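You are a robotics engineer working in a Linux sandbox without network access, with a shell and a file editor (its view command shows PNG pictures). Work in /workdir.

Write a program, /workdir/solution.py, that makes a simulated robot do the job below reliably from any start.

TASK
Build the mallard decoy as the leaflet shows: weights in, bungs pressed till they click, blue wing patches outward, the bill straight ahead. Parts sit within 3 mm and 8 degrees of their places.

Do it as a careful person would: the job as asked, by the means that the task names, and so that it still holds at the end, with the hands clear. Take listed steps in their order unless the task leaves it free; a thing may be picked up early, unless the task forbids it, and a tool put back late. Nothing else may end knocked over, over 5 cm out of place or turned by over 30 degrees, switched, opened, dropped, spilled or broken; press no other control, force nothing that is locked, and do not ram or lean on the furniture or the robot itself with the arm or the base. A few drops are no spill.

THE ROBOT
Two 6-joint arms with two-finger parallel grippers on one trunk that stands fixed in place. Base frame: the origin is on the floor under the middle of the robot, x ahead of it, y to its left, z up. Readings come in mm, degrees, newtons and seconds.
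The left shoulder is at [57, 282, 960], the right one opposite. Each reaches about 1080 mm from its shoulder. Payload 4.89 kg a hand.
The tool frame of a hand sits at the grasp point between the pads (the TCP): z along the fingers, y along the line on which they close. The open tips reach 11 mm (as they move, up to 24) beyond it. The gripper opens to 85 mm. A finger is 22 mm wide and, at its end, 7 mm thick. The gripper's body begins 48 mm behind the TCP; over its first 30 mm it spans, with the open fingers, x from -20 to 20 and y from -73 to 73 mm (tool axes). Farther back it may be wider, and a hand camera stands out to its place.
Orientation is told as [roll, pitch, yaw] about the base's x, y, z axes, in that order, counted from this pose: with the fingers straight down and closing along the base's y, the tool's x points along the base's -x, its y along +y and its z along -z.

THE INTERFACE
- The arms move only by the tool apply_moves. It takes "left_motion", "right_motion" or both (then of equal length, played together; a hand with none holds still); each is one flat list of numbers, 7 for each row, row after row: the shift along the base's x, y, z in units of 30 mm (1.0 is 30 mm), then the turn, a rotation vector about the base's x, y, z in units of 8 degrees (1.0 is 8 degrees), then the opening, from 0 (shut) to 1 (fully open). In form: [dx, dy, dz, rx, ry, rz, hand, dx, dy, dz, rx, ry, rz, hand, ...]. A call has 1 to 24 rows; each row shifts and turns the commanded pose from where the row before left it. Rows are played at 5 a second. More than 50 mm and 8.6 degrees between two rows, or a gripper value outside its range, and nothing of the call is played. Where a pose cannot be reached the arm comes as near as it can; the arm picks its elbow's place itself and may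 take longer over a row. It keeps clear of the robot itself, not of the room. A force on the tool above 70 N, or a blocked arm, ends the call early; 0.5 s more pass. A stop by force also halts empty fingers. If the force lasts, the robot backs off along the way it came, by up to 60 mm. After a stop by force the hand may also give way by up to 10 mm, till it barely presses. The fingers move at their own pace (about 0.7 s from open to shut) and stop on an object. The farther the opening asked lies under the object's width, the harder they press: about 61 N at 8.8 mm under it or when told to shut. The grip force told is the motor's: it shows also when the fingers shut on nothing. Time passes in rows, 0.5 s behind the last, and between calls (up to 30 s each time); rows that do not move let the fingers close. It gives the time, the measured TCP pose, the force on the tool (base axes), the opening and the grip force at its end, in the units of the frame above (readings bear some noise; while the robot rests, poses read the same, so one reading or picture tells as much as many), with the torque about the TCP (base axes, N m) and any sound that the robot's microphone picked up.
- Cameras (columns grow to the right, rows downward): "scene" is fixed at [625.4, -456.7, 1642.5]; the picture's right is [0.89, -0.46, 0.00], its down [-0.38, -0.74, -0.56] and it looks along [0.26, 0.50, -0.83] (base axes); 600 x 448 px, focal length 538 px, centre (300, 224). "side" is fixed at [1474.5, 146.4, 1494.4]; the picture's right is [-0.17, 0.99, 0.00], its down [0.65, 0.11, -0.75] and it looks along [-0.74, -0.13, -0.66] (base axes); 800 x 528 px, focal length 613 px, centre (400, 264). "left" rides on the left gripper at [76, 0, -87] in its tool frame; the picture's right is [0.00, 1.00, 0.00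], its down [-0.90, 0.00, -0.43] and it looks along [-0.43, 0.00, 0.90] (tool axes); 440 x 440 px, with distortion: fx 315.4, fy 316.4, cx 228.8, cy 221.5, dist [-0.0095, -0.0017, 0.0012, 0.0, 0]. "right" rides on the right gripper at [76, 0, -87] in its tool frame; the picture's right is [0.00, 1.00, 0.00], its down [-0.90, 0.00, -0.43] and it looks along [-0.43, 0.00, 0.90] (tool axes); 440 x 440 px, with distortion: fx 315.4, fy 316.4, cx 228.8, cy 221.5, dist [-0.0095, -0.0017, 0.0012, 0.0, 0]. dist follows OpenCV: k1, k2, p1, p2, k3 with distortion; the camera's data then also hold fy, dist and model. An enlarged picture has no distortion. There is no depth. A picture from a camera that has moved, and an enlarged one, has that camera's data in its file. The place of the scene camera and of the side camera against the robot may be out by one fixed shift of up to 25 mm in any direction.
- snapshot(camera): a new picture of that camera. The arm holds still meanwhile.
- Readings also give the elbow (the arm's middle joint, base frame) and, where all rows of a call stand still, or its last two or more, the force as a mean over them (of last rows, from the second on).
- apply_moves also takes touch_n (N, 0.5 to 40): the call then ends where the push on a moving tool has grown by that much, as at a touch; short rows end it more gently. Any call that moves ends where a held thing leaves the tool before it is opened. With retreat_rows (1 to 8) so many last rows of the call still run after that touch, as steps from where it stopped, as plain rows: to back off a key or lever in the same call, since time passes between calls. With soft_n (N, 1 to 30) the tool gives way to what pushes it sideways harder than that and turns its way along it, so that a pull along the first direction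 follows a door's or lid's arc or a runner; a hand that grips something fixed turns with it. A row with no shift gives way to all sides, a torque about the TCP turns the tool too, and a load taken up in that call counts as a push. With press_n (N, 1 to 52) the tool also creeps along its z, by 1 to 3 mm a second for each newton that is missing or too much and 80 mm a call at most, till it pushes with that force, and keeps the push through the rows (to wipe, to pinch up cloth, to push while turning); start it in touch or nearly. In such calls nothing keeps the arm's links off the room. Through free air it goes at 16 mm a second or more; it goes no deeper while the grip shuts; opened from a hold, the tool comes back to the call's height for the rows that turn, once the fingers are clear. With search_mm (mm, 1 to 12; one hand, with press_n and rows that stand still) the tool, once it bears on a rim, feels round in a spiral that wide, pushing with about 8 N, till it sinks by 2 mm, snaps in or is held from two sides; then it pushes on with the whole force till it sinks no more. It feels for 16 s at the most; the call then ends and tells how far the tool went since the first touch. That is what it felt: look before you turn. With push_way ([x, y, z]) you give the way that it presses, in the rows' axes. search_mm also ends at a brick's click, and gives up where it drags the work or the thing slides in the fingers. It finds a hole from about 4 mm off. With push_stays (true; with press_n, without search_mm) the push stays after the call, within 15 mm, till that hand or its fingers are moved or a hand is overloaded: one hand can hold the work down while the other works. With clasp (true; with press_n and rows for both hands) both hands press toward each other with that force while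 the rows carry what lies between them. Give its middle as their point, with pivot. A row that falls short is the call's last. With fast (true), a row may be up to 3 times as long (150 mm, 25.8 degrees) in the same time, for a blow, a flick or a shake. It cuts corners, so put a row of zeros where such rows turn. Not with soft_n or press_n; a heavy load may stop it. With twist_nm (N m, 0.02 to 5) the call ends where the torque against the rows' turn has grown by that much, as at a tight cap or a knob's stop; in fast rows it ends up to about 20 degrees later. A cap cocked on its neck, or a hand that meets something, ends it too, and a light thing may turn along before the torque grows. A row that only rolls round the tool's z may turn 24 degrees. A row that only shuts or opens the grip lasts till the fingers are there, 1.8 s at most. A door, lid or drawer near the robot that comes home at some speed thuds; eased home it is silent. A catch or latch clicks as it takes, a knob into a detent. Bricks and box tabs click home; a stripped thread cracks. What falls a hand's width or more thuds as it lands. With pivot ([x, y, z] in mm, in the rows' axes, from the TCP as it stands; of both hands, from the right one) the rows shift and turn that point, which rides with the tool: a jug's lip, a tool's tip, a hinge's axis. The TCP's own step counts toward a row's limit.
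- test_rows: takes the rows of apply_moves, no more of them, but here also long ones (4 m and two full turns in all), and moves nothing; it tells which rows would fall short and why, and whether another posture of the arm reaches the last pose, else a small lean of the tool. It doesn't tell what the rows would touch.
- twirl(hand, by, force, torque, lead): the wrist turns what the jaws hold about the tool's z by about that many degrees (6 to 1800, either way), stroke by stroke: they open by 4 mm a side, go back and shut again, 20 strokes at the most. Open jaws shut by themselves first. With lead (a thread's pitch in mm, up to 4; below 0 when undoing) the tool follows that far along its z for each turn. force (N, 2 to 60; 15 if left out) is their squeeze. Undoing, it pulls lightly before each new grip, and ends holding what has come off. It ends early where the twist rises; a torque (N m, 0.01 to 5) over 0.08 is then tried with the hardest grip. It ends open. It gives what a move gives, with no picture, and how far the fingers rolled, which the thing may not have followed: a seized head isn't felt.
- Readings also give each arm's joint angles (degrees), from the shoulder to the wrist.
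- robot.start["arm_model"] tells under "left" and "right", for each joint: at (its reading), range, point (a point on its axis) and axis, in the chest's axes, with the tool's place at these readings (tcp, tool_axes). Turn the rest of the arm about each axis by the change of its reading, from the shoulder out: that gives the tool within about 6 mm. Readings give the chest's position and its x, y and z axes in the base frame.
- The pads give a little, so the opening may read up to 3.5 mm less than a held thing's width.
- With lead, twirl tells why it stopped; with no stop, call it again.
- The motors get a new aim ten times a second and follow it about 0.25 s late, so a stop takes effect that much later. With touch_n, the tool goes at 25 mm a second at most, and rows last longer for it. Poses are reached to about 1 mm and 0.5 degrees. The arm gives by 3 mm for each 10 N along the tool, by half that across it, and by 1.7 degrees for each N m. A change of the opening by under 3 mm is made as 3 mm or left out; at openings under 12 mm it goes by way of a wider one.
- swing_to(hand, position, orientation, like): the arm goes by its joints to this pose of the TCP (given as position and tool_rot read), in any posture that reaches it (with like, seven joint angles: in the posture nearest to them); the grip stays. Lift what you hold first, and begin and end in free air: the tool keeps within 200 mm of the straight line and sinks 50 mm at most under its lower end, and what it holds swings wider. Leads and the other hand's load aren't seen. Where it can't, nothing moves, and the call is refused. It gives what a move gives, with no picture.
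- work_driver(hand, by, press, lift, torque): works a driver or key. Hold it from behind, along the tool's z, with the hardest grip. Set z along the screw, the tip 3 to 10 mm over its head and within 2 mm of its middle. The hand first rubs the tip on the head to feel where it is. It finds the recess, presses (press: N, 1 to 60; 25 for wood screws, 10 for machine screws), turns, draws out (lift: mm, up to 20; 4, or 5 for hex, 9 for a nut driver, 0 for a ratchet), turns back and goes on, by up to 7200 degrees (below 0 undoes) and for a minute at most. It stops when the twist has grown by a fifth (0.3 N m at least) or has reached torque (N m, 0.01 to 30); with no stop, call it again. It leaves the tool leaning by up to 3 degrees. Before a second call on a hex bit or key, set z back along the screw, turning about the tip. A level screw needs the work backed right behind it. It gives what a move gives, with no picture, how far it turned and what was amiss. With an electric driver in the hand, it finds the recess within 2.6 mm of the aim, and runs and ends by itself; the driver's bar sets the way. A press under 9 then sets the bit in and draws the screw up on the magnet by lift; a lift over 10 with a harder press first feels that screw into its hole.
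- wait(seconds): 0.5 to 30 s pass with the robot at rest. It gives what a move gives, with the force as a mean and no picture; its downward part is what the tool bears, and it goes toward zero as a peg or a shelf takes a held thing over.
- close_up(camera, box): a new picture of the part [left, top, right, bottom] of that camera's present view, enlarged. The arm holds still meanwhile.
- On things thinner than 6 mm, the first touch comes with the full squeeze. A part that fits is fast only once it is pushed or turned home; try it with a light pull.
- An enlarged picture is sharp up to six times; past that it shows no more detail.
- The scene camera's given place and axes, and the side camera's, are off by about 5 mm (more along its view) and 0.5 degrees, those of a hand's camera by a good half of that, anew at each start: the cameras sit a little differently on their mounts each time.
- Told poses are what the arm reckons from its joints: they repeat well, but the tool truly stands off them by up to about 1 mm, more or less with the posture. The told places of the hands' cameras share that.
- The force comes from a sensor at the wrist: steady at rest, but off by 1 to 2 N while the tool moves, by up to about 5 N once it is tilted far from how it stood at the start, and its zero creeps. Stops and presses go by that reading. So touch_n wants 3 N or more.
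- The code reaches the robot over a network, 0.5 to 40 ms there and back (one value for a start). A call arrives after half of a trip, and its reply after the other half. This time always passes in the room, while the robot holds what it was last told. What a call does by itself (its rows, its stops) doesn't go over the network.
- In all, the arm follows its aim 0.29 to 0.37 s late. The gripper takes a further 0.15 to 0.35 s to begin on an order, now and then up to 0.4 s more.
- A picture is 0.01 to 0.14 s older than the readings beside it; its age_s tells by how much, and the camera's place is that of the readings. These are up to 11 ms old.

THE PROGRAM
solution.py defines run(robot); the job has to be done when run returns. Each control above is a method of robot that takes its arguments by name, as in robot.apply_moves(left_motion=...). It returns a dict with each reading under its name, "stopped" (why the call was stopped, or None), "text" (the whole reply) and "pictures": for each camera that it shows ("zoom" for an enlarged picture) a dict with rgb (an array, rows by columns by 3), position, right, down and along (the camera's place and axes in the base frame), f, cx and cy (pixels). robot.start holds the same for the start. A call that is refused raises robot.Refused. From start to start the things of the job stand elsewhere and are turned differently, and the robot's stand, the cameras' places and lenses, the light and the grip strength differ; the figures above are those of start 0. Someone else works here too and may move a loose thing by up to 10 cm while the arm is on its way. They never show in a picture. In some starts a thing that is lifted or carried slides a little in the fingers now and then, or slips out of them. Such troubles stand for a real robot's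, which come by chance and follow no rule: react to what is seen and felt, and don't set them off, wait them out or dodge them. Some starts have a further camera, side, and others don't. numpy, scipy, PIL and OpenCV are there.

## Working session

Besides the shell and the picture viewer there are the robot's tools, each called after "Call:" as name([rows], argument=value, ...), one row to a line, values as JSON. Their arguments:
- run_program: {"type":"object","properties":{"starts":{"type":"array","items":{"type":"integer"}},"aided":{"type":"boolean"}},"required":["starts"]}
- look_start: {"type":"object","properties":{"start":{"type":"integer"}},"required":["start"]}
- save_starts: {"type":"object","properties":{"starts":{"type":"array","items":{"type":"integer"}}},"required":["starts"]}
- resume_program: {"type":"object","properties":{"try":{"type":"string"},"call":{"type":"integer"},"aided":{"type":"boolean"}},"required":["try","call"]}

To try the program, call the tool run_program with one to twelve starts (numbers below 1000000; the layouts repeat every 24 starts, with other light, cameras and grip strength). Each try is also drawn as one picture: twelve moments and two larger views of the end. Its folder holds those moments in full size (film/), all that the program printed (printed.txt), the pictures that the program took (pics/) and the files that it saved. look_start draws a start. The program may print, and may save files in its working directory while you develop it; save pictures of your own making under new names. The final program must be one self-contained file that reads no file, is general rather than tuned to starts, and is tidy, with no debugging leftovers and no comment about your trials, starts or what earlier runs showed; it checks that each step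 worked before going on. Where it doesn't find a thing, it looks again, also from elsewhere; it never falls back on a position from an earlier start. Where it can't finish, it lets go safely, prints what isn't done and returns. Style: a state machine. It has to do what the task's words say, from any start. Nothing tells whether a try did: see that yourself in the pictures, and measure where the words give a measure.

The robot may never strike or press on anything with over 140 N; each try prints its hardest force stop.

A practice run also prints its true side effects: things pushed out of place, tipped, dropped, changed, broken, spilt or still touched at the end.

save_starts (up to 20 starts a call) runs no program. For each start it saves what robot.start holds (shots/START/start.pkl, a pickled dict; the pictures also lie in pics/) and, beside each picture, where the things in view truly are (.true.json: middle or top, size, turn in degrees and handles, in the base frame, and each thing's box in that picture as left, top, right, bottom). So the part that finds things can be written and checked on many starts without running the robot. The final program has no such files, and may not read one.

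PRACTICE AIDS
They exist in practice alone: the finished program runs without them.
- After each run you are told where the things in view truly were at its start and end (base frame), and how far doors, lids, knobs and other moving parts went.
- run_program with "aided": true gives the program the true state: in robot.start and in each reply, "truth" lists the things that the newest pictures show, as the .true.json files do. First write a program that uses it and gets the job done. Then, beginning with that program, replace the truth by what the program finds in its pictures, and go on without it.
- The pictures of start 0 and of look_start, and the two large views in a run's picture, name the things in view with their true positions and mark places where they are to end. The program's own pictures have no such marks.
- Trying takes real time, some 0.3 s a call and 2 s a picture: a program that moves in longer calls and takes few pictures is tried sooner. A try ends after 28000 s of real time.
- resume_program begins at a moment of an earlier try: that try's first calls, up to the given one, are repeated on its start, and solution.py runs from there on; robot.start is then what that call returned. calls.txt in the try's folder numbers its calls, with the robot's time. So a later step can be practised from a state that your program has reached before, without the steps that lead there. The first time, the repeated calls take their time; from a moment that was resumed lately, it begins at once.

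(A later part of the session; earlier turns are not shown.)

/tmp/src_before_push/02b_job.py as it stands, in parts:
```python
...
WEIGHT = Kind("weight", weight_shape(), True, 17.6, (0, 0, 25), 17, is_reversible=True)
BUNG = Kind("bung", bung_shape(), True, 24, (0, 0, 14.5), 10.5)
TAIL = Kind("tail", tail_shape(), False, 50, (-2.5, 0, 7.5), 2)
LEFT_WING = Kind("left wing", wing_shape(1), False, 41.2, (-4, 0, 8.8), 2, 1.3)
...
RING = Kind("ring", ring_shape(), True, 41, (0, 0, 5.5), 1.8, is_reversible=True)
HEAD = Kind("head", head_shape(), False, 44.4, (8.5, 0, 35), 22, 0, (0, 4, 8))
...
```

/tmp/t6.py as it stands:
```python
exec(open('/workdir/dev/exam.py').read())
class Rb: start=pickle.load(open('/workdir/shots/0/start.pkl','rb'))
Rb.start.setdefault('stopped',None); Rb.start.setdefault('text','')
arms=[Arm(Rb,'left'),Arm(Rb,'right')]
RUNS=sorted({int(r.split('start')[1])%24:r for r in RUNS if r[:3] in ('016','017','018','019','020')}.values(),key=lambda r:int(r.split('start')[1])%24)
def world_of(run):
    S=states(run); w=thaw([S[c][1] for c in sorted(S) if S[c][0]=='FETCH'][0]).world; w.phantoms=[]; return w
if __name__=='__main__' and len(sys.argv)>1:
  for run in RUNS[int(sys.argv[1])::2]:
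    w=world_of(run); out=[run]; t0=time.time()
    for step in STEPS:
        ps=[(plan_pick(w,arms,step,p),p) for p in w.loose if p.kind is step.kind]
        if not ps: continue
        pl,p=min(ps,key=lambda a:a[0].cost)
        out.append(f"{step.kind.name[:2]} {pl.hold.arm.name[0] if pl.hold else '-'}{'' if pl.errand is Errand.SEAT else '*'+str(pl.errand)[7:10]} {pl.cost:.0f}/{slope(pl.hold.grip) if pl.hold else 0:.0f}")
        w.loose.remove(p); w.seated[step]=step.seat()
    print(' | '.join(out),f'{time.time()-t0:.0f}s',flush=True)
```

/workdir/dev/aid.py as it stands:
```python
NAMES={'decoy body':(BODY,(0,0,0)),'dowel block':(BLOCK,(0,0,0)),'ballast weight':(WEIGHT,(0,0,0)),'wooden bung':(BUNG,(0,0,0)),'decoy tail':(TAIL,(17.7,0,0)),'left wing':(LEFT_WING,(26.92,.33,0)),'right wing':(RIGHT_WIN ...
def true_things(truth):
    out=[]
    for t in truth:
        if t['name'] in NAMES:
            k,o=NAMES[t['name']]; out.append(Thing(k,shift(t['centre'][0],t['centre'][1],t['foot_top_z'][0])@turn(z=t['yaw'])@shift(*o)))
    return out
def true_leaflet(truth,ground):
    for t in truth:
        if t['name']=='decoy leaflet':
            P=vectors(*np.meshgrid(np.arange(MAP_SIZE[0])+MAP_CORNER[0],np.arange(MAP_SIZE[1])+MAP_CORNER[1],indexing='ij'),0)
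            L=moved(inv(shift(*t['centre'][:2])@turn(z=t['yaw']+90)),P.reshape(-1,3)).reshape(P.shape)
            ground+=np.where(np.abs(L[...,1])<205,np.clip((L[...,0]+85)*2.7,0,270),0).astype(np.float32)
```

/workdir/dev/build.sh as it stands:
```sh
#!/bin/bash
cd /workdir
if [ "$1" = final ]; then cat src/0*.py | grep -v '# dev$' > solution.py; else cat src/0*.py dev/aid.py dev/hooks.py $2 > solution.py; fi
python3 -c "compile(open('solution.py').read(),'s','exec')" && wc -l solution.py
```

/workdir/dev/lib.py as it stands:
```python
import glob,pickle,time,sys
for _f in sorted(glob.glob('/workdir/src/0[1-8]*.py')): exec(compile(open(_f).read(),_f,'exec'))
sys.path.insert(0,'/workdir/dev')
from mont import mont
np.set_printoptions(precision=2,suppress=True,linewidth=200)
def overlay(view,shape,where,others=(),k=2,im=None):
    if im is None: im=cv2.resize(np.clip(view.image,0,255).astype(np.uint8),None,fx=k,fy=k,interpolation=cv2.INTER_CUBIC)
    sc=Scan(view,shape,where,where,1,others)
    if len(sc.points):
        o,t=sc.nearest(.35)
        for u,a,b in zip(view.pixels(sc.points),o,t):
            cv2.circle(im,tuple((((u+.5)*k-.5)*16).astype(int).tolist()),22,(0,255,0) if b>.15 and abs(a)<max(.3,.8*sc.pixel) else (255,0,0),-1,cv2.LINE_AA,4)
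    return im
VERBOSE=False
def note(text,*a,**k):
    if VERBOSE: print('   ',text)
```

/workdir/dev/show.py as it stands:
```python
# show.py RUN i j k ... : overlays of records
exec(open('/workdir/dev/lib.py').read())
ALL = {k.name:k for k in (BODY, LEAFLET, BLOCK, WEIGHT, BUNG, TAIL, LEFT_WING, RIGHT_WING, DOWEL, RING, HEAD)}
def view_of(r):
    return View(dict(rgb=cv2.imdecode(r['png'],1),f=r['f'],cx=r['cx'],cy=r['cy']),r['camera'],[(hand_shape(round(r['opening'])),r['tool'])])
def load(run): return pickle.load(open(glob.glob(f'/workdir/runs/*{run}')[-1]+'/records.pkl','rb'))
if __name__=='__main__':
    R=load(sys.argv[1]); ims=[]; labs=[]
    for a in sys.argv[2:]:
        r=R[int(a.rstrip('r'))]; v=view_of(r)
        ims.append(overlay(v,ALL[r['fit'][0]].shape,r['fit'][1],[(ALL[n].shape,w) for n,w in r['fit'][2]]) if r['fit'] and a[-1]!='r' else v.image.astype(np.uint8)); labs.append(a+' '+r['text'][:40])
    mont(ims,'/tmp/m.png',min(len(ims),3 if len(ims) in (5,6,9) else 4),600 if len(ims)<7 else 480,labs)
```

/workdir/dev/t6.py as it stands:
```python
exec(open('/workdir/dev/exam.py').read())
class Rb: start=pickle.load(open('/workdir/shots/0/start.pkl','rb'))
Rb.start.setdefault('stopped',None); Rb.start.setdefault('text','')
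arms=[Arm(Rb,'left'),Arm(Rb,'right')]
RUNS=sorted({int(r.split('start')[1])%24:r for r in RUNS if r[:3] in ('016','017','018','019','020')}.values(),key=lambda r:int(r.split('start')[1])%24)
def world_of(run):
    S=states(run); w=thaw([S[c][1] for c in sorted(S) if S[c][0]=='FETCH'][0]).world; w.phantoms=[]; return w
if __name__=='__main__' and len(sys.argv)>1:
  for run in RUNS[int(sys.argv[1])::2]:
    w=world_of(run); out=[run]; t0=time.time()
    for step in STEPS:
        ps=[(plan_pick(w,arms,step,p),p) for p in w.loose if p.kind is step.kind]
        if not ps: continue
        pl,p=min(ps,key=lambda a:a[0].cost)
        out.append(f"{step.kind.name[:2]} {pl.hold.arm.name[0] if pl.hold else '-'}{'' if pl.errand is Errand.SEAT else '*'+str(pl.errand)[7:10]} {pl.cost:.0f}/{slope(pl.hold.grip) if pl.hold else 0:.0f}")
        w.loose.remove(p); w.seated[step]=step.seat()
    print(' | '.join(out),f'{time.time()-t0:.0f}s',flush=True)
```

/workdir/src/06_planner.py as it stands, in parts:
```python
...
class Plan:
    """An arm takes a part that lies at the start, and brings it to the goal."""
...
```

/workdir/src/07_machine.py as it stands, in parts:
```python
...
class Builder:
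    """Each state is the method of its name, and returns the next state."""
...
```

```bash
cd /workdir; cat /tmp/t8.py; cat dev/x3.py; cat src/04*
```

```text
import sys; ARG=sys.argv[1:]; sys.argv=sys.argv[:1]
exec(open('/tmp/t6.py').read())
def rest(kind,rot,xy,z=740):
    R=rot[:3,:3]; return pose(R,np.r_[np.array(xy)-(R@kind.shape.middle)[:2],z-np.min(kind.shape.points@R[2])])
CASES=[(WEIGHT,turn(y=90)),(DOWEL,turn(y=90)),(BUNG,turn(y=70)),(BUNG,turn(y=90)),(BUNG,turn(y=180)),(TAIL,turn(y=-39)),(TAIL,turn(y=-170)),(LEFT_WING,turn(x=161)),(LEFT_WING,turn(x=-154)),(RIGHT_WING,turn(y=-169)),(HEAD,turn(x=83)),(HEAD,turn(y=18)),(HEAD,turn(y=165))]
if ARG:
  rng=np.random.default_rng(int(ARG[0]))
  for kind,rot in CASES[int(ARG[0])%2::2]:
    out=[f'{kind.name} {tilt(rot):.0f}:']; t0=time.time()
    for trial in range(int(ARG[1])):
        w=world_of(rng.choice(RUNS)); step=[s for s in STEPS if s.kind is kind][0]
        for s in STEPS[:STEPS.index(step)+1]:
            w.loose.remove([p for p in w.loose if p.kind is s.kind][0])
            if s is not step: w.seated[s]=s.seat()
        rel=w.relief()
        while True:
            p=Thing(kind,rest(kind,turn(z=rng.uniform(0,360))@rot,w.body.pose[:2,3]+rng.normal(size=2)*(100,170)-(50,0),w.table))
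            if rel.tight[cells(p.points())].max()<w.table+1 and 640<p.middle()[0]<1080: break
        w.loose.append(p); pl=plan_pick(w,arms,step,p)
        out.append(f"{str(pl.errand)[7:10]}{pl.cost:.0f}")
    print(' '.join(out),f'{(time.time()-t0)/int(ARG[1]):.1f}s',flush=True)
# drops parts on purpose, to practise the recovery
RNG = None; DROPPED = set(); ODDS = 0.55
def _rng(b):
    global RNG
    if RNG is None: RNG = np.random.default_rng(int(abs(b.robot.start['left_position'][0] * 1000 + b.robot.start['right_position'][1] * 10)))
    return RNG
def _drop(b, arm, poses, pace):
    rng = _rng(b); steps, last = [], arm.pose
    for g in poses:
        st = np.r_[g[:3, 3] - last[:3, 3], untwist(g @ inv(last))[3:]]; c = int(max(norm(st[:3]) / pace, norm(st[3:]) / 8)) + 1
        steps += [st / c / (30, 30, 30, 8, 8, 8)] * c; last = g
    k = int(rng.integers(1, len(steps) + 1)); steps = steps[:k + 1]; wide = min(arm.opening + 14, 85) / 85
    rows = [[*s, 0 if i < k - 1 else wide] for i, s in enumerate(steps)] + [[0] * 6 + [wide]] * 3
    arm.load = None
    for f in range(0, len(rows), 24): arm.read(b.robot.apply_moves(**{arm.name + '_motion': np.ravel(rows[f:f + 24]).tolist()}))
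    arm.order = wide * 85; say(f'INJECT at {arm.pose[:3, 3]}'); raise Mishap
_carry = Builder.carry
def carry(b):
    key = len(b.world.seated)
    if key not in DROPPED:
        DROPPED.add(key)
        if _rng(b).random() < ODDS:
            arm = b.arm
            over = shift(z=b.step.meets - b.step.let_go + 35) @ b.job.goal @ b.job.hold.grip
            _drop(b, arm, route(b.world, arm, over) if _rng(b).random() < 0.8 else [shift(z=1) @ arm.pose], 28)
    return _carry(b)
Builder.carry = carry


# ---------------------------------------------------------------------------------- finding
# A tone is the logarithm of red over green, of blue over green and of brightness, less the table's.

TONE_AXES = np.float32([[1, 0, 1 / 3], [-1, -1, 1 / 3], [0, 1, 1 / 3]])
TONES = {  # the mean and the spread where the surface faces up, where it faces aside, and in glare
    WHITE: [((-0.15, 0.17, 0.46), (0.035, 0.035, 0.18)), ((-0.13, 0.15, 0.15), (0.045, 0.05, 0.35))],
    BLACK: [((-0.17, 0.22, -0.77), (0.045, 0.05, 0.22)), ((-0.12, 0.17, -1.0), (0.08, 0.09, 0.25))],
    GREY: [((-0.16, 0.24, -0.15), (0.05, 0.06, 0.2)), ((-0.08, 0.14, -0.68), (0.07, 0.09, 0.24))],
    RED: [((0.23, 0.09, -0.36), (0.07, 0.045, 0.18)), ((0.27, 0.05, -0.61), (0.09, 0.08, 0.2))],
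    GREEN: [((-0.6, 0.02, -0.47), (0.15, 0.08, 0.22)), ((-0.5, -0.06, -0.72), (0.2, 0.09, 0.24))],
    YELLOW: [((-0.02, -0.53, 0.07), (0.04, 0.17, 0.14)), ((0, -0.47, -0.15), (0.05, 0.17, 0.25))],
    BLUE: [((-0.32, 0.82, -0.28), (0.14, 0.24, 0.18)), ((-0.32, 0.82, -0.45), (0.15, 0.25, 0.25))],
    BROWN: [((-0.05, 0.06, -0.06), (0.025, 0.025, 0.14)), ((-0.035, 0.05, -0.35), (0.035, 0.04, 0.22))],
    DARK_BROWN: [((-0.055, 0.11, -0.2), (0.028, 0.03, 0.14)), ((-0.05, 0.1, -0.5), (0.06, 0.07, 0.35))],
    PALE_WOOD: [((-0.015, -0.055, 0.28), (0.028, 0.03, 0.13)), ((0.02, -0.08, -0.2), (0.035, 0.04, 0.25)),
                ((-0.12, -0.005, 0.29), (0.045, 0.035, 0.08))],
    OAK: [((0.077, -0.1, -0.02), (0.025, 0.035, 0.12)), ((0.11, -0.135, -0.7), (0.05, 0.07, 0.22))]}
BARE_TABLE, SHADOW = ((0, 0, 0), (0.013, 0.013, 0.06)), ((0.003, 0.003, -0.25), (0.022, 0.025, 0.3))
STANDING, ANY_HEIGHT, FALLEN = (1, 1, 0, 0, 0, 1), (1, 1, 1, 0, 0, 1), (1, 1, 1, 1, 1, 1)    # freedoms
CHANCE = np.random.default_rng(1)


class Sight:
    """The tones of a view, and how well the table and the known things account for them."""

    def __init__(self, view, table, known, corner):
        self.view, size = view, view.image.shape[1::-1]
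        coarse = np.stack(np.meshgrid(*(np.arange(1.5, length, 4) for length in size)), -1)
        ground = view.at_height(coarse, table)
        inside = np.all((ground[..., :2] > NEAR_CORNER) & (ground[..., :2] < corner), -1)
        shown = view.shows(ground.reshape(-1, 3), border=0).reshape(inside.shape)
        usable = cv2.erode(shown.astype(np.uint8), disc(1)) & inside
        self.usable = cv2.resize(usable, size, interpolation=cv2.INTER_NEAREST) > 0
        self.usable[[0, -1]] = self.usable[:, [0, -1]] = False
        self.depth = np.full(self.usable.shape, 9999, np.float32)
        marks = [self.cover(thing) for thing in known]
        tone = np.log(view.image + 12) @ TONE_AXES
        small = cv2.resize(tone, usable.shape[::-1], interpolation=cv2.INTER_AREA)
        bare = (self.usable & (self.depth > 9000))[2::4, 2::4]
        base = np.median(small[bare] if bare.any() else small[0], 0) + 0 * small
        for blur, spread in ((20, (0.03, 0.03, 0.4)), (12, (0.02, 0.02, 0.22)), (7, (0.018, 0.018, 0.14))):
            weight = np.float32(bare * np.exp(-0.5 * np.sum(((small - base) / spread) ** 2, -1)))
            base += (cv2.GaussianBlur((small - base) * weight[..., None], (0, 0), blur)
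                     / (cv2.GaussianBlur(weight, (0, 0), blur)[..., None] + 0.03))
        self.tone = tone - cv2.resize(base, size)
        self.explained = np.maximum(self.likelihood([BARE_TABLE]), self.likelihood([SHADOW]) - 1.5).clip(-1)
        for masks in marks:
            self.explain(masks)

    def likelihood(self, tones):
        """For each pixel, the logarithm of its likelihood under the best of these tones."""
        return np.max([np.square((self.tone - mean) / spread) @ np.float32([-0.5] * 3) - np.log(15.75 * spread.prod())
                       for mean, spread in np.float32(tones)], 0).astype(np.float32)

    def cover(self, thing):
        """Notes what a thing hides; returns where each of its colours may show."""
        view, shape, points = self.view, thing.kind.shape, thing.points()
        facing = np.sum((shape.normals @ thing.pose[:3, :3].T) * (view.eye - points), 1) > 0
        shown = facing & view.frames(points, 0)
        columns, rows = np.rint(view.pixels(points[shown])).astype(int).T
        gap = int(0.7 * shape.spacing * view.focal / norm(thing.middle() - view.eye)) + 1
        depth = np.full_like(self.depth, 9999)
        np.minimum.at(depth, (rows, columns), np.float32((points[shown] - view.eye) @ view.camera[:3, 2]))
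        self.depth = np.minimum(self.depth, cv2.erode(depth, disc(gap)))
        if thing.kind is LEAFLET:
            self.usable &= cv2.erode(depth, disc(gap + 8)) > 9000
            return {}
        masks = {}
        for colour in np.setdiff1d(shape.colours[shown], UNKNOWN):
            mask, own = np.zeros(depth.shape, np.uint8), shape.colours[shown] == colour
            mask[rows[own], columns[own]] = 1
            masks[colour] = cv2.dilate(mask, disc(gap + 2)) > 0
        return masks

    def explain(self, masks):
        for colour, mask in masks.items():
            self.explained[mask] = np.maximum(self.explained, self.likelihood(TONES[colour]) + 0.5)[mask]

    def gains(self, colours):
        """For each colour, lit and shaded: how much better it would account for each pixel."""
        return np.array([np.clip((self.likelihood(TONES[colour][shaded::2]) - self.explained) / 2.5, -1, 1) * self.usable
                         for colour in colours for shaded in (0, 1)])


@lru_cache(maxsize=None)
def tumbles(kind):
    """Orientations that a fallen part may have, the likelier the lower it lies; some are upright."""
    points = kind.shape.points[::5] - kind.shape.points.mean(0)
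    rotations = Rotation.random(20000, 1).as_matrix()
    odds = np.exp(np.min(np.float32(rotations[:, 2]) @ np.float32(points.T), 1) / kind.shape.radius * 8).astype(float)
    return np.r_[rotations[CHANCE.choice(len(odds), 3000, p=odds / odds.sum())], spins(720)[:, :3, :3]]


@lru_cache(maxsize=None)
def rests(kind):
    """The orientations in which a part can lie still on a flat top, each spun in eight ways."""
    points, kept = kind.shape.points, []
    planes = ConvexHull(points - points.mean(0), qhull_options="QJ").equations
    for *down, depth in planes[np.argsort(-planes[:, 3])]:
        steady = np.max(planes[:, 3] - planes[:, :3] @ down * depth) < 0.1
        down = (np.hypot(*down[:2]), 0, down[2]) if kind.is_round else down
        if steady and all(np.dot(down, other) < np.cos(np.radians(15)) for other in kept):
            kept.append(down)
    turns = [turn(y=np.degrees(np.arccos(-z))) @ turn(z=-np.degrees(np.arctan2(y, x))) for x, y, z in kept]
    return [spin @ lying for lying in turns for spin in spins(8)]


class Search:
    """Looks for the pose in which a kind of thing accounts best for the tones of some sights."""

    def __init__(self, kind, sights, heights, table):
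        self.kind, self.sights, self.heights, self.table = kind, sights, heights, table
        shape = kind.shape
        picks = CHANCE.permutation(np.flatnonzero(shape.colours != UNKNOWN))[:1500]
        picks = picks[~shape.encloses(shape.points[picks] + 0.3 * shape.normals[picks], -0.2)][:900]
        self.points, self.normals = np.float32(shape.points[picks]), np.float32(shape.normals[picks])
        colours, self.colours = np.unique(shape.colours[picks], return_inverse=True)
        self.rarity = np.float32(np.minimum(len(picks) / np.bincount(self.colours), 12) ** 0.5)[self.colours]
        self.gains = [sight.gains(colours) for sight in sights]

    def scores(self, poses, count):
        """For each pose: the area that it accounts for, and the area that it would cover."""
        points, normals = self.points[:count], self.normals[:count]
        layers = 2 * self.colours[:count] + (np.float32(poses[:, 2, :3]) @ normals.T < 0.6)
        scores, areas = np.zeros((2, len(poses)))
        middles = poses[:, :3, :3] @ self.kind.shape.middle + poses[:, :3, 3]
        for sight, gains in zip(self.sights, self.gains):
            view, (height, width) = sight.view, sight.depth.shape
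            near = view.frames(middles, -self.kind.shape.radius * view.focal / norm(middles[0] - view.eye))
            local = np.float32(inv(view.camera) @ poses[near])
            x, y, z = (local[:, axis, :3] @ points.T + local[:, axis, 3:] for axis in range(3))
            z = np.maximum(z, 50)
            facing = -np.einsum("nji,nj->ni", local[:, :3, :3], local[:, :3, 3]) @ normals.T - np.sum(points * normals, 1)
            columns = np.clip(x / z * view.focal + np.float32(view.centre[0] + 0.5), 0, width - 1).astype(np.int32)
            rows = np.clip(y / z * view.focal + np.float32(view.centre[1] + 0.5), 0, height - 1).astype(np.int32)
            pixels = rows * width + columns
            area = np.maximum(facing, 0) / (z * z * z) * sight.usable.take(pixels) * self.rarity[:count]
            gain = gains.take(layers[near] * (height * width) + pixels) * (z < sight.depth.take(pixels) + 6)
            scores[near] += np.sum(area * gain, 1)
            areas[near] += area.sum(1)
        scale = self.kind.shape.spacing ** 2 * len(self.kind.shape.points) / len(points) * 1e5
        return scores * scale, areas * scale

    def seeds(self, rotations, count):
        """Poses that put a point of the thing on a pixel of that point's colour."""
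        poses = []
        for layer in range(self.colours.max() + 1):
            own = self.points[self.colours == layer]
            odds = [cv2.blur(np.maximum(gains[2 * layer], gains[2 * layer + 1]), (3, 3)) for gains in self.gains]
            odds = np.maximum(odds, 0).astype(float) ** 3 + 1e-9
            draws = CHANCE.choice(odds.size, count // (self.colours.max() + 1), p=odds.ravel() / odds.sum())
            sights, rows, columns = np.unravel_index(draws, odds.shape)
            for index, sight in enumerate(self.sights):
                pixels = np.c_[columns, rows][sights == index]
                turned = CHANCE.choice(rotations, len(pixels))
                anchors = np.einsum("nij,nj->ni", turned, CHANCE.choice(own, len(pixels)))
                rise = anchors[:, 2] - np.min(turned[:, 2] @ self.points.T, 1)
                spots = sight.view.at_height(pixels, self.table + rise)
                raised = sight.view.at_height(pixels, self.table + DECK + rise)
                on_deck = (self.heights[cells(raised)] > self.table + DECK - 5) & (CHANCE.random(len(pixels)) < 0.8)
                made = np.tile(np.eye(4), (len(pixels), 1, 1))
                made[:, :3, :3], made[:, :3, 3] = turned, np.where(on_deck[:, None], raised, spots) - anchors
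                poses.append(made)
        return np.concatenate(poses)

    def rested(self, poses):
        """The poses, lowered where they hover and raised where they cut the table."""
        points = moved(poses, self.points[:300])
        gap = np.min(points[..., 2] - self.heights[cells(points)], 1)
        poses[:, 2, 3] -= np.minimum(np.maximum(gap - 1, 0), points[..., 2].min(1) - self.table - 0.2)
        return poses

    def climb(self, poses, freedom, size):
        """Improves the poses by ever smaller random steps, and returns the best."""
        shape = self.kind.shape
        for count in np.geomspace(120, 900, 13).astype(int):
            tries = max(25, 250 // len(poses))
            steps = CHANCE.choice(DRAWS, (len(poses), tries)) * freedom * size * np.repeat([shape.radius / 5, 18], 3)
            steps[:, 0] = 0
            spin = Rotation.from_rotvec(steps[..., 3:].reshape(-1, 3), degrees=True).as_matrix()
            brood = np.repeat(poses, tries, 0)
            middles = brood[:, :3, :3] @ shape.middle + brood[:, :3, 3]
            brood[:, :3, :3] = spin @ brood[:, :3, :3]
            brood[:, :3, 3] = middles + steps[..., :3].reshape(-1, 3) - brood[:, :3, :3] @ shape.middle
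            brood = self.rested(brood) if freedom[3] else brood
            scores = self.scores(brood, count)[0].reshape(-1, tries)
            order = np.argsort(-scores.max(1))[:max(2, int(len(poses) * 0.75))]
            poses, size = brood[order * tries + scores[order].argmax(1)], size * 0.76
        return self.rated(poses[0])

    def rated(self, where):
        (score,), (area,) = self.scores(where[None], 900)
        return Find(Thing(self.kind, where), score, score / (area + 0.15 * self.kind.shape.radius ** 2))

    def anywhere(self, freedom):
        fallen = bool(freedom[3])
        poses = self.seeds(tumbles(self.kind) if fallen else spins(360)[:, :3, :3], 6000 if fallen else 2500)
        if not fallen:
            poses[:, 2, 3] = self.table
        return self.climb(poses[np.argsort(-self.scores(poses, 120)[0])[:50 if fallen else 20]], freedom, 1.0)

    def near(self, spot, lying):
        """The best pose that lies in this way, or spun a little, with its middle near the spot."""
        where = shift(*spot) @ lying @ shift(*-self.kind.shape.middle)
        return self.climb(self.rested(where[None]), STANDING, 0.7)


@dataclass
class Find:
    thing: Thing
    score: float
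    quality: float


def polished(views, shape, thing, doubt, others=()):
    """The outline fit for a thing that was found by its tones."""
    sights = [(view, shape) for view in views if view.frames(thing.points()[::20]).mean() > 0.15]
    return fit_outline(sights, thing.pose, doubt, shift(*thing.middle()), others) if sights else Fit(thing.pose)


def tidied(kind, where):
    """Of the poses in which a round part looks the same, the most upright one, its y level."""
    if kind.is_reversible and tilt(where) > 90:
        where = where @ end_over_end(kind)
    return where @ turn(z=np.degrees(np.arctan2(where[2, 1], where[2, 0]))) if kind.is_round and tilt(where) > 1 else where


class Finder:
    """Finds things in some views, one after the other, each in the pixels that are still unaccounted for."""

    def __init__(self, views, table, known, corner=PART_CORNER):
        self.table, self.known = table, list(known)
        self.sights = [Sight(view, table, known, corner) for view in views]

    def search(self, kind):
        return Search(kind, self.sights, Relief(self.table, self.known).tight, self.table)

    def claim(self, thing):
        self.known.append(thing)
        for sight in self.sights:
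            sight.explain(sight.cover(thing))

    def confirms(self, thing, least=0.3):
        """Claims a thing if it is where it was expected."""
        there = self.search(thing.kind).rated(thing.pose).quality > least
        if there:
            self.claim(thing)
        return there

    def best(self, kind, may_lie):
        search = self.search(kind)
        finds = [search.anywhere(STANDING)] + [search.anywhere(FALLEN) for _ in range(2 * may_lie)]
        return max(finds, key=lambda find: find.score)

    def parts(self, kinds, may_lie):
        """The parts that can be found; of two that lay claim to one spot, the better fit has it."""
        wanted, found = Counter(kinds), []
        finds = {kind: self.best(kind, may_lie) for kind in wanted}
        while finds:
            kind = max(finds, key=lambda each: finds[each].score)
            find = finds.pop(kind)
            if find.quality < 0.3:
                continue
            if self.search(kind).rated(find.thing.pose).score > 0.8 * find.score:
                note(f"found {kind.name} q {find.quality:.2f} s {find.score:.0f} at {find.thing.middle()} tilt {tilt(find.thing.pose):.0f} {find.thing.is_sure}")  # dev
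                find.thing.is_sure = not may_lie
                self.claim(find.thing)
                found.append(find.thing)
                wanted[kind] -= 1
            if wanted[kind]:
                finds[kind] = self.best(kind, may_lie)
        return found


def find_body(world, views):
    """Puts the body where the views show it; tells whether they do."""
    known = bool(world.levels)
    find = Finder(views, world.table, world.fixtures).search(BODY).anywhere(STANDING if known else ANY_HEIGHT)
    doubt = (4, 4, 0.7 if known else 5, 0, 0, 2)
    fit = polished(views, assembly(tuple(world.seated)), find.thing, doubt)
    note(f"body found q {find.quality:.2f} support {fit.support:.2f} n {fit.count} at {untwist(fit.pose)} from {untwist(find.thing.pose)}")  # dev
    if fit.support < 0.5 or fit.count < 50:
        if known:
            world.body.is_sure = False
        return False
    world.body = Thing(BODY, fit.pose)
    if not known:
        world.level(fit.pose[2, 3])
    return True


def find_leaflet(world, views):
    find = Finder(views, world.table, [world.body], FAR_CORNER).search(LEAFLET).anywhere(STANDING)
    guesses = [Thing(LEAFLET, find.thing.pose @ shift(y=along)) for along in (0, -35, 35, -70, 70)]
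    fit = max((polished(views, LEAFLET.shape, guess, (15, 15, 0, 0, 0, 4)) for guess in guesses),
              key=lambda fit: fit.support)
    note(f"leaflet q {find.quality:.2f} support {fit.support:.2f} n {fit.count} at {untwist(fit.pose)} from {untwist(find.thing.pose)}")  # dev
    return [Thing(LEAFLET, fit.pose)] if find.quality > 0.15 else []


def take_stock(world, views, may_lie):
    """Fills the world with what the views show; tells whether nothing is missing."""
    if not find_body(world, views):
        return False
    earlier, world.loose = world.loose, []
    world.fixtures = find_leaflet(world, views) or [thing for thing in world.fixtures if thing.kind is LEAFLET]
    finder = Finder(views, world.table, world.things() + world.phantoms)
    wanted = Counter(step.kind for step in world.open_steps())
    blocks = finder.parts([BLOCK], may_lie=False)
    world.fixtures += blocks
    expected = [(Thing(DOWEL, block.pose @ shift(z=6)), -0.2) for block in blocks
                if all(norm(phantom.middle() - block.middle()) > 35 for phantom in world.phantoms)]
    for part, least in expected + [(part, 0.3) for part in earlier if part.is_sure]:
        if wanted[part.kind] and finder.confirms(part, least):
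            wanted[part.kind] -= 1
            world.loose.append(part)
    found = finder.parts(list(wanted.elements()), may_lie)
    world.loose += found
    return len(found) == sum(wanted.values())


def identify(world, part, wide_views, close_views):
    """Finds how a part lies; tells whether the views show it.  One that has been moved stays unsure."""
    search = Finder(wide_views, world.table, world.things(part)).search(part.kind)
    finds = [search.anywhere(freedom) for freedom in (STANDING, FALLEN, FALLEN, FALLEN)]
    best = max(finds, key=lambda find: find.score)
    elsewhere = norm(best.thing.middle() - part.middle()) > 18
    spot = (part if elsewhere else best.thing).middle()
    finds += [search.near(spot, lying) for lying in rests(part.kind)]
    guesses = [part] + [find.thing for find in finds
                        if find.quality > 0.3 and norm(find.thing.middle() - spot) < 25]
    fit = max((polished(close_views, part.kind.shape, guess, (3, 3, 3, 10, 10, 10), world.blockers(part))
               for guess in guesses), key=Fit.trust)
    note(f"examined: q {best.quality:.2f} moved {norm(best.thing.middle() - part.middle()):.0f} {fit.support:.2f} n {fit.count} at {Thing(part.kind, fit.pose).middle()} tilt {tilt(fit.pose):.0f} of {len(guesses)}")  # dev
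    if fit.trust() > 0.5:
        part.pose, part.is_sure = tidied(part.kind, fit.pose), True
    elif elsewhere and best.quality > 0.3:
        part.pose = best.thing.pose
    else:
        return False
    return True


def shows_weight(world, view, step):
    """Tells whether the bore shows the blue grey of a weight's top rather than its own brown."""
    seat, tones = world.body.pose @ step.seat(), []
    top = np.concatenate([circle(radius, 30) for radius in (2, 4, 6)])
    for points in (moved(seat, top), moved(seat, circle(13, DECK - step.home + 1.2))):
        points = points[view.shows(points, world.blockers(step))]
        if len(points) < 10:
            return False
        tones.append(np.median(np.log(view.read(view.image, points[None])[0] + 12) @ TONE_AXES, 0))
    redder, bluer, _ = tones[0] - tones[1]
    note(f"bore: {bluer - redder:.2f}")  # dev
    return bluer - redder > -0.1
```

```bash
cd /workdir; sed -e 's|        out.append(f"{str(pl.errand)\[7:10\]}{pl.cost:.0f}")|        pu=None if pl.errand else plan_push(w,arms,step,p)\n        out.append(f"{str(pl.errand)[7:10]}{pl.cost:.0f}" if pl.errand else f"[NONE {p.middle()[0]-w.body.pose[0,3]:.0f},{p.middle()[1]-w.body.pose[1,3]:.0f} x{p.middle()[0]:.0f} push {pu.cost:.0f}]")|' /tmp/t8.py > dev/t10.py; grep -c NONE dev/t10.py; (OMP_NUM_THREADS=1 nohup python3 dev/t10.py 0 25 > /tmp/mc0.txt 2>&1 &) ; (OMP_NUM_THREADS=1 nohup python3 dev/t10.py 1 25 > /tmp/mc1.txt 2>&1 &); dev/build.sh dev; sleep 500; cat /tmp/mc?.txt
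```

```text
1
2348 solution.py
weight 90: SEA10 SEA10 HAN32 SET211 SEA10 SEA10 SEA10 HAN35 SEA13 SEA10 SEA10 HAN33 HAN33 SET22 [NONE 79,-128 x1007 push inf] SEA10 SEA10 SEA10 SEA13 SEA13 SEA11 SEA10 SEA10 SEA10 SEA10 5.4s
bung 70: SET22 HAN34 SEA13 SET16 SEA13 SEA13 SET15 SEA13 SET20 SEA14 SET16 SEA13 SEA13 SEA13 SET17 SET16 HAN38 SET17 HAN35 SEA13 SET19 SEA14 SEA13 SEA13 SEA16 2.6s
bung 180: HAN33 HAN33 HAN34 HAN33 [NONE 97,-8 x964 push 102] HAN33 HAN33 HAN36 HAN33 HAN36 HAN33 HAN34 HAN33 HAN36 HAN33 HAN33 HAN33 HAN33 HAN33 HAN33 HAN33 HAN38 HAN33 HAN33 HAN34 2.7s
tail 170: HAN36 HAN36 HAN36 HAN36 HAN36 HAN36 HAN36 HAN36 [NONE 143,319 x1019 push -2] HAN36 HAN36 HAN36 HAN36 HAN39 HAN36 HAN36 HAN36 HAN43 HAN36 SET216 HAN36 HAN36 HAN38 HAN36 HAN36 3.8s
left wing 154: HAN32 HAN31 HAN30 HAN30 HAN30 HAN30 HAN30 HAN30 HAN39 HAN30 HAN30 HAN30 HAN30 HAN30 HAN30 HAN30 HAN30 HAN30 HAN30 HAN34 HAN30 HAN30 [NONE -72,136 x864 push -5] HAN30 HAN30 3.2s
dowel 90: SET21 SET18 SET18 HAN26 SET18 SET19 SET18 SET22 SET18 SET20 SET23 SET18 HAN30 SET18 HAN26 SET19 SET19 SET18 SET18 SET19 HAN26 SET18 SET21 HAN26 SET18 5.0s
bung 90: HAN36 SET19 SET18 HAN37 HAN33 HAN39 SET19 SET19 SET18 SET19 HAN41 SET26 HAN40 HAN37 HAN37 SET19 SET19 HAN34 HAN37 HAN37 HAN37 SET22 HAN33 SET207 HAN37 2.3s
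tail 39: SEA9 SEA6 SEA6 SEA5 SEA4 SEA4 SEA4 [NONE -100,34 x759 push 5] SEA6 SET23 SEA5 SEA6 [NONE 2,173 x929 push -7] SET25 SEA4 SEA4 SET18 SEA4 SEA4 SEA6 SEA6 SEA4 SET12 SEA14 [NONE 134,9 x984 push 0] 3.9s
left wing 161: [NONE 127,13 x1033 push 99] HAN29 HAN29 HAN29 HAN29 HAN29 HAN30 HAN29 HAN29 HAN29 HAN29 [NONE 39,178 x975 push 5] HAN29 HAN29 HAN33 HAN29 HAN29 HAN29 HAN31 HAN30 HAN29 HAN33 HAN33 HAN32 HAN29 3.8s
right wing 169: HAN30 HAN29 HAN29 HAN29 HAN29 HAN29 HAN29 HAN32 HAN29 HAN29 HAN31 HAN29 HAN29 HAN30 HAN29 HAN29 HAN29 HAN29 HAN29 HAN31 HAN29 HAN29 HAN29 HAN29 HAN29 2.9s
```

```bash
cd /workdir; sleep 120; cat /tmp/mc?.txt | grep -a head; cat > dev/x5.py <<'E'
# forces one push before the pick of some parts
PUSHED = set()
_plan_pick = plan_pick
def plan_pick(world, arms, step, part):
    if step.kind in (BUNG, TAIL, LEFT_WING, RING, HEAD, WEIGHT) and step.kind.name not in PUSHED:
        return Plan(np.inf)
    return _plan_pick(world, arms, step, part)
_push = Builder.push
def push(b):
    PUSHED.add(b.step.kind.name); return _push(b)
Builder.push = push
E
dev/build.sh dev dev/x5.py
```

```text
head 83: HAN38 HAN36 HAN39 HAN36 HAN36 HAN37 HAN37 HAN36 HAN39 HAN36 HAN36 [NONE 89,-113 x955 push 5] HAN38 HAN36 HAN39 HAN37 HAN39 HAN39 HAN36 HAN69 HAN37 HAN38 HAN36 HAN36 HAN36 3.0s
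head 165: HAN33 HAN29 HAN29 HAN29 HAN29 HAN29 HAN29 HAN29 HAN29 HAN29 HAN29 HAN29 HAN29 HAN29 HAN29 HAN29 HAN29 HAN29 HAN29 HAN29 HAN29 HAN29 HAN29 HAN29 HAN29 3.7s
head 18: SEA3 SEA3 SEA4 SEA3 SEA8 SEA9 SEA3 SEA7 SEA6 SEA3 SET17 SEA3 SEA3 SEA9 SEA4 SEA5 SEA3 SEA4 SEA5 SEA6 SEA3 SEA3 SEA5 SEA8 SEA3 2.6s
2359 solution.py
```

Call:
run_program(starts=[1,4], aided=true)

```text
start 1: the program ran to its end; ended at 1120 s after 508 calls; force stops 0; side effects: none; picture: runs/022_start1/film.png
truly, at the start (base frame, mm): decoy body middle [913.0, -126.0, 775.0], turned -98.0 degrees; ballast weight middle [799.0, 168.0, 755.0], turned 77.0 degrees; left wing middle [703.0, -425.0, 754.0], turned 163.0 degrees; ballast weight middle [772.0, -28.0, 755.0], turned 0.0 degrees; right wing middle [833.0, -486.0, 754.0], turned -66.0 degrees; decoy tail middle [937.0, 153.0, 756.0], turned -2.0 degrees; neck dowel middle [741.0, -275.0, 771.0], turned -83.0 degrees; neck ring middle [694.0, -58.0, 744.0], turned -44.0 degrees; decoy head middle [855.0, -346.0, 772.0], turned 7.0 degrees; wooden bung middle [766.0, -146.0, 749.0], turned -87.0 degrees; wooden bung middle [671.0, 158.0, 749.0], turned 54.0 degrees
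truly, at the end (base frame, mm): decoy body middle [912.0, -126.0, 775.0], turned -99.0 degrees; ballast weight middle [879.0, -137.0, 775.0], turned 24.0 degrees; left wing middle [944.0, -120.0, 814.0], turned -99.0 degrees; ballast weight middle [940.0, -146.0, 775.0], turned -146.0 degrees; right wing middle [882.0, -110.0, 814.0], turned -99.0 degrees; decoy tail middle [929.0, -15.0, 816.0], turned -99.0 degrees; neck dowel middle [899.0, -213.0, 804.0], turned -130.0 degrees; neck ring middle [899.0, -213.0, 805.0], turned -171.0 degrees; decoy head middle [894.0, -243.0, 842.0], turned -99.0 degrees; wooden bung middle [879.0, -137.0, 802.0], turned -84.0 degrees; wooden bung middle [940.0, -146.0, 802.0], turned 128.0 degrees
The decoy is built.
 CALIBRATE SURVEY PUSH EXAMINE EXAMINE EXAMINE EXAMINE SURVEY PEER EXAMINE |weight: ok ok PUSH EXAMINE |bung: ok ok PUSH EXAMINE |tail: pick SET_DOWN ok PUSH EXAMINE |left: FETCH GRASP <slip> RECOVER SURVEY EXAMINE pick HAND_OVER CARRY SET_DOWN ok |right: ok |dowel: ok PRESS CHECK PUSH EXAMINE |ring: pick ALIGN CARRY put PUSH EXAMINE |head: ok INSPECT FINISH

start 4: the program ran to its end; ended at 795 s after 346 calls; force stops 0; side effects: none; picture: runs/022_start4/film.png
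truly, at the start (base frame, mm): decoy body middle [915.0, -84.0, 775.0], turned -65.0 degrees; ballast weight middle [755.0, 126.0, 755.0], turned -115.0 degrees; left wing middle [738.0, -407.0, 754.0], turned 10.0 degrees; ballast weight middle [815.0, 205.0, 755.0], turned 53.0 degrees; right wing middle [836.0, -278.0, 754.0], turned 1.0 degrees; decoy tail middle [993.0, 151.0, 756.0], turned -60.0 degrees; neck dowel middle [668.0, -118.0, 771.0], turned -95.0 degrees; neck ring middle [726.0, 20.0, 744.0], turned -34.0 degrees; decoy head middle [964.0, -391.0, 772.0], turned -12.0 degrees; wooden bung middle [763.0, 234.0, 749.0], turned -102.0 degrees; wooden bung middle [797.0, 337.0, 749.0], turned 72.0 degrees; dowel block middle [668.0, -118.0, 750.0], turned -95.0 degrees
truly, at the end (base frame, mm): decoy body middle [916.0, -84.0, 775.0], turned -65.0 degrees; ballast weight middle [950.0, -84.0, 775.0], turned 177.0 degrees; left wing middle [939.0, -60.0, 814.0], turned -65.0 degrees; ballast weight middle [894.0, -111.0, 775.0], turned 86.0 degrees; right wing middle [883.0, -87.0, 814.0], turned -65.0 degrees; decoy tail middle [868.0, 17.0, 816.0], turned -66.0 degrees; neck dowel middle [953.0, -163.0, 804.0], turned -110.0 degrees; neck ring middle [954.0, -163.0, 805.0], turned 10.0 degrees; decoy head middle [967.0, -190.0, 842.0], turned -65.0 degrees; wooden bung middle [950.0, -85.0, 802.0], turned -123.0 degrees; wooden bung middle [894.0, -111.0, 802.0], turned 116.0 degrees
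The decoy is built.
 CALIBRATE SURVEY PUSH EXAMINE |weight: ok ok PUSH EXAMINE |bung: ok ok PUSH EXAMINE |tail: ok PUSH EXAMINE EXAMINE |left: ok |right: ok |dowel: ok PUSH EXAMINE EXAMINE |ring: ok PUSH EXAMINE |head: ok INSPECT FINISH
```

```bash
cd /workdir; grep -a "pushed\|examined\|TRUTH\|== [A-Z]*" runs/022_start1/log.txt | grep -av "PLAN" | cut -c1-170 | head -24; grep -a -A12 "pushed" runs/022_start4/log.txt | grep -a "pushed\|examined"; grep -a -B3 -A25 "== SEAT dowel" runs/022_start1/log.txt | cut -c1-200
```

```text
== CALIBRATE weight   [call 0 t 0 cpu 1]
== SURVEY weight   [call 16 t 13.3 cpu 3]
    TRUTH body d3 t0/0 | dowel block d3 t0/0 | dowel d3 t0/0 | head d3 t0/0 | tail d2 t0/0 | left wing d2 t0/0 | right wing d2 t0/0 | ring d3 t0/0 | bung d3 t0/0 | bung d
== PUSH weight   [call 37 t 59.9 cpu 13]
    pushed from [1001.18  620.92  781.73] by [-49.88  -0.52   0.47] force [ 1.9  1.4 -1.3] None
== EXAMINE weight   [call 45 t 92.7 cpu 13]
    examined: q 0.63 moved 91 0.08 n 654 at [937.22 623.21 754.78] tilt 1 of 1
    TRUTH weight d484 t0/37
== EXAMINE weight   [call 55 t 105.2 cpu 16]
    examined: q 0.48 moved 35 0.09 n 719 at [1023.09  596.03  758.69] tilt 36 of 1
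    TRUTH weight d465 t0/37
== EXAMINE weight   [call 66 t 126.8 cpu 19]
    examined: q 0.44 moved 27 0.17 n 731 at [983.89 592.31 756.37] tilt 36 of 1
    TRUTH weight d453 t0/37
== EXAMINE weight   [call 76 t 145.0 cpu 21]
    examined: q 0.26 moved 51 0.18 n 710 at [962.2  590.83 759.98] tilt 31 of 1
    TRUTH weight d453 t0/37
== SURVEY weight   [call 86 t 160.6 cpu 24]
    TRUTH body d3 t0/0 | dowel block d3 t0/0 | dowel d3 t0/0 | head d3 t0/0 | tail d2 t0/0 | left wing d2 t0/0 | right wing d2 t0/0 | ring d3 t0/0 | bung d3 t0/0 | bung d
== PEER weight   [call 105 t 197.4 cpu 30]
== EXAMINE weight   [call 109 t 208.1 cpu 31]
    examined: q 0.79 moved 1 0.68 n 670 at [772.28 -28.11 756.3 ] tilt 3 of 21
    TRUTH weight d1 t0/3
== FETCH weight   [call 118 t 220.3 cpu 39]
    pushed from [727.86 127.34 779.63] by [49.34 -0.24 -0.53] force [0.2 0.1 0.5] None
    examined: q 0.84 moved 4 0.89 n 678 at [797.13 126.45 754.9 ] tilt 180 of 21
    pushed from [765.33 336.62 773.9 ] by [49.07  0.48 -0.6 ] force [-0.2  0.2  0.3] None
    examined: q 0.96 moved 3 0.94 n 1143 at [837.24 338.39 749.36] tilt 0 of 45
    pushed from [1022.58  175.34  780.76] by [-34.48 -35.24   1.14] force [-1.2  0.2  0.2] None
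    examined: q 0.96 moved 2 0.79 n 587 at [966.01 122.91 755.25] tilt 1 of 29
    pushed from [ 657.77 -406.3   777.69] by [50.33  1.    1.11] force [-0.1 -0.3  3.2] None
    examined: q 0.86 moved 29 0.32 n 536 at [ 766.   -409.14  754.35] tilt 20 of 9
    pushed from [686.69  20.25 768.86] by [49.61  0.45 -0.26] force [-0.4  0.1  0. ] None
    examined: q 0.64 moved 99 0.02 n 1300 at [768.48  20.39 746.43] tilt 4 of 1
    pushed from [ 892.94 -385.63  796.22] by [49.46  0.43 -0.32] force [ 0.8 -0.8  1.1] None
    examined: q 0.92 moved 8 0.70 n 711 at [1002.97 -394.38  766.86] tilt 18 of 39
    #156 load
    #157 body 1: 0.99 n 117 [-0.17  0.04  0.12 -0.   -0.    0.09] z 741.6
    align off 0.64 0.08
== SEAT dowel   [call 396 t 842.5 cpu 136]
    over: [ 0.72 -0.57  2.58 -0.05 -0.01  0.63]
    seat: stopped in row 5 (right hand): the force on the tool changed by as much as was asked; the commanded pose now lies on the row's line, as far along as the tool got height -2.32 want -22.0 F [0
    press 12: F [-1.7 -0.3 11.4] z 856.1 above floor inf None
    press 24: F [-1.3  1.  23.5] z 852.7 above floor 16.1 None
    press 32: F [-2.7  0.3 28.7] z 847.1 above floor 10.5 None
    press 32: F [-0.7  0.2 28.9] z 842.3 above floor 5.7 None
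    seated at [  0.05   0.74 -16.32   0.85   0.19   0.62]
== CHECK dowel   [call 406 t 861.0 cpu 136]
    #158 body 1.5: 0.97 n 180 [ 0.29 -0.27 -0.04  0.    0.   -0.03] z 741.5
    #159 seated: 0.84 n 121 [0.29 0.36 9.87 0.43 0.44 0.  ]
== PLAN dowel   [call 407 t 861.0 cpu 136]
== PRESS dowel   [call 407 t 861.0 cpu 136]
    #160 body 3: 0.87 n 156 [-1.03 -0.01 -0.66 -0.    0.   -0.13] z 740.9
    press 12: F [-1.3  0.1 12. ] z 864.6 above floor inf None
    press 24: F [-0.9 -0.7 23.7] z 864.4 above floor inf None
    press 32: F [-0.4  0.  28.6] z 860.9 above floor inf None
    press 40: F [-1.9 -0.4 39.7] z 853.8 above floor inf None
    press 46: F [ 0.   1.1 46.5] z 853.7 above floor inf None
    press 52: F [-1.2  0.6 51.1] z 853.6 above floor inf None
    press 52: F [-1.2  0.8 52.3] z 853.6 above floor inf None
    pressed to [ -0.07  -1.08 -22.29   0.12   0.19   0.74]
== CHECK dowel   [call 421 t 890.9 cpu 136]
    #161 body 1.5: 0.88 n 172 [ 0.01 -0.02 -0.33  0.    0.    0.28] z 740.5
    #162 seated: 0.90 n 110 [ 0.32  0.06 -0.13  0.33  0.55 -0.  ]
== PLAN dowel   [call 422 t 890.9 cpu 137]
```

```bash
cd /workdir; grep -a "found\|survey" runs/022_start1/log.txt | head -24 | cut -c1-170; OMP_NUM_THREADS=1 python3 dev/show.py 022_start1 0r 1r 2r 3r 8r 9r 10r 11r
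```

```text
    #0 survey
    #1 survey
    #2 survey
    #3 survey
    #4 survey
    #5 survey
    #6 survey
    #7 survey
    body found q 0.90 support 0.90 n 1249 at [ 912.01 -125.75  742.27    0.      0.    -98.4 ] from [ 912.69 -125.5   742.19   -0.     -0.    -98.14]
    found dowel block q 0.84 s 6541 at [ 740.07 -273.73  752.27] tilt 0 True
    found head q 0.82 s 9781 at [ 854.78 -344.21  774.12] tilt 0 True
    found tail q 0.87 s 8600 at [936.47 154.45 757.77] tilt 0 True
    found left wing q 0.65 s 7357 at [ 702.19 -424.35  755.65] tilt 0 True
    found right wing q 0.80 s 6652 at [ 832.76 -484.24  755.65] tilt 0 True
    found ring q 0.80 s 2280 at [693.56 -57.08 746.77] tilt 0 True
    found bung q 0.97 s 1637 at [ 765.55 -145.14  751.77] tilt 0 True
    found bung q 0.95 s 1258 at [670.3  158.93 751.77] tilt 0 True
    found weight q 0.78 s 809 at [799.35 168.41 757.27] tilt 0 True
    found weight q 0.73 s 298 at [976.   626.98 757.27] tilt 0 True
    #32 survey
    #33 survey
    #34 survey
    #35 survey
    #36 survey
```

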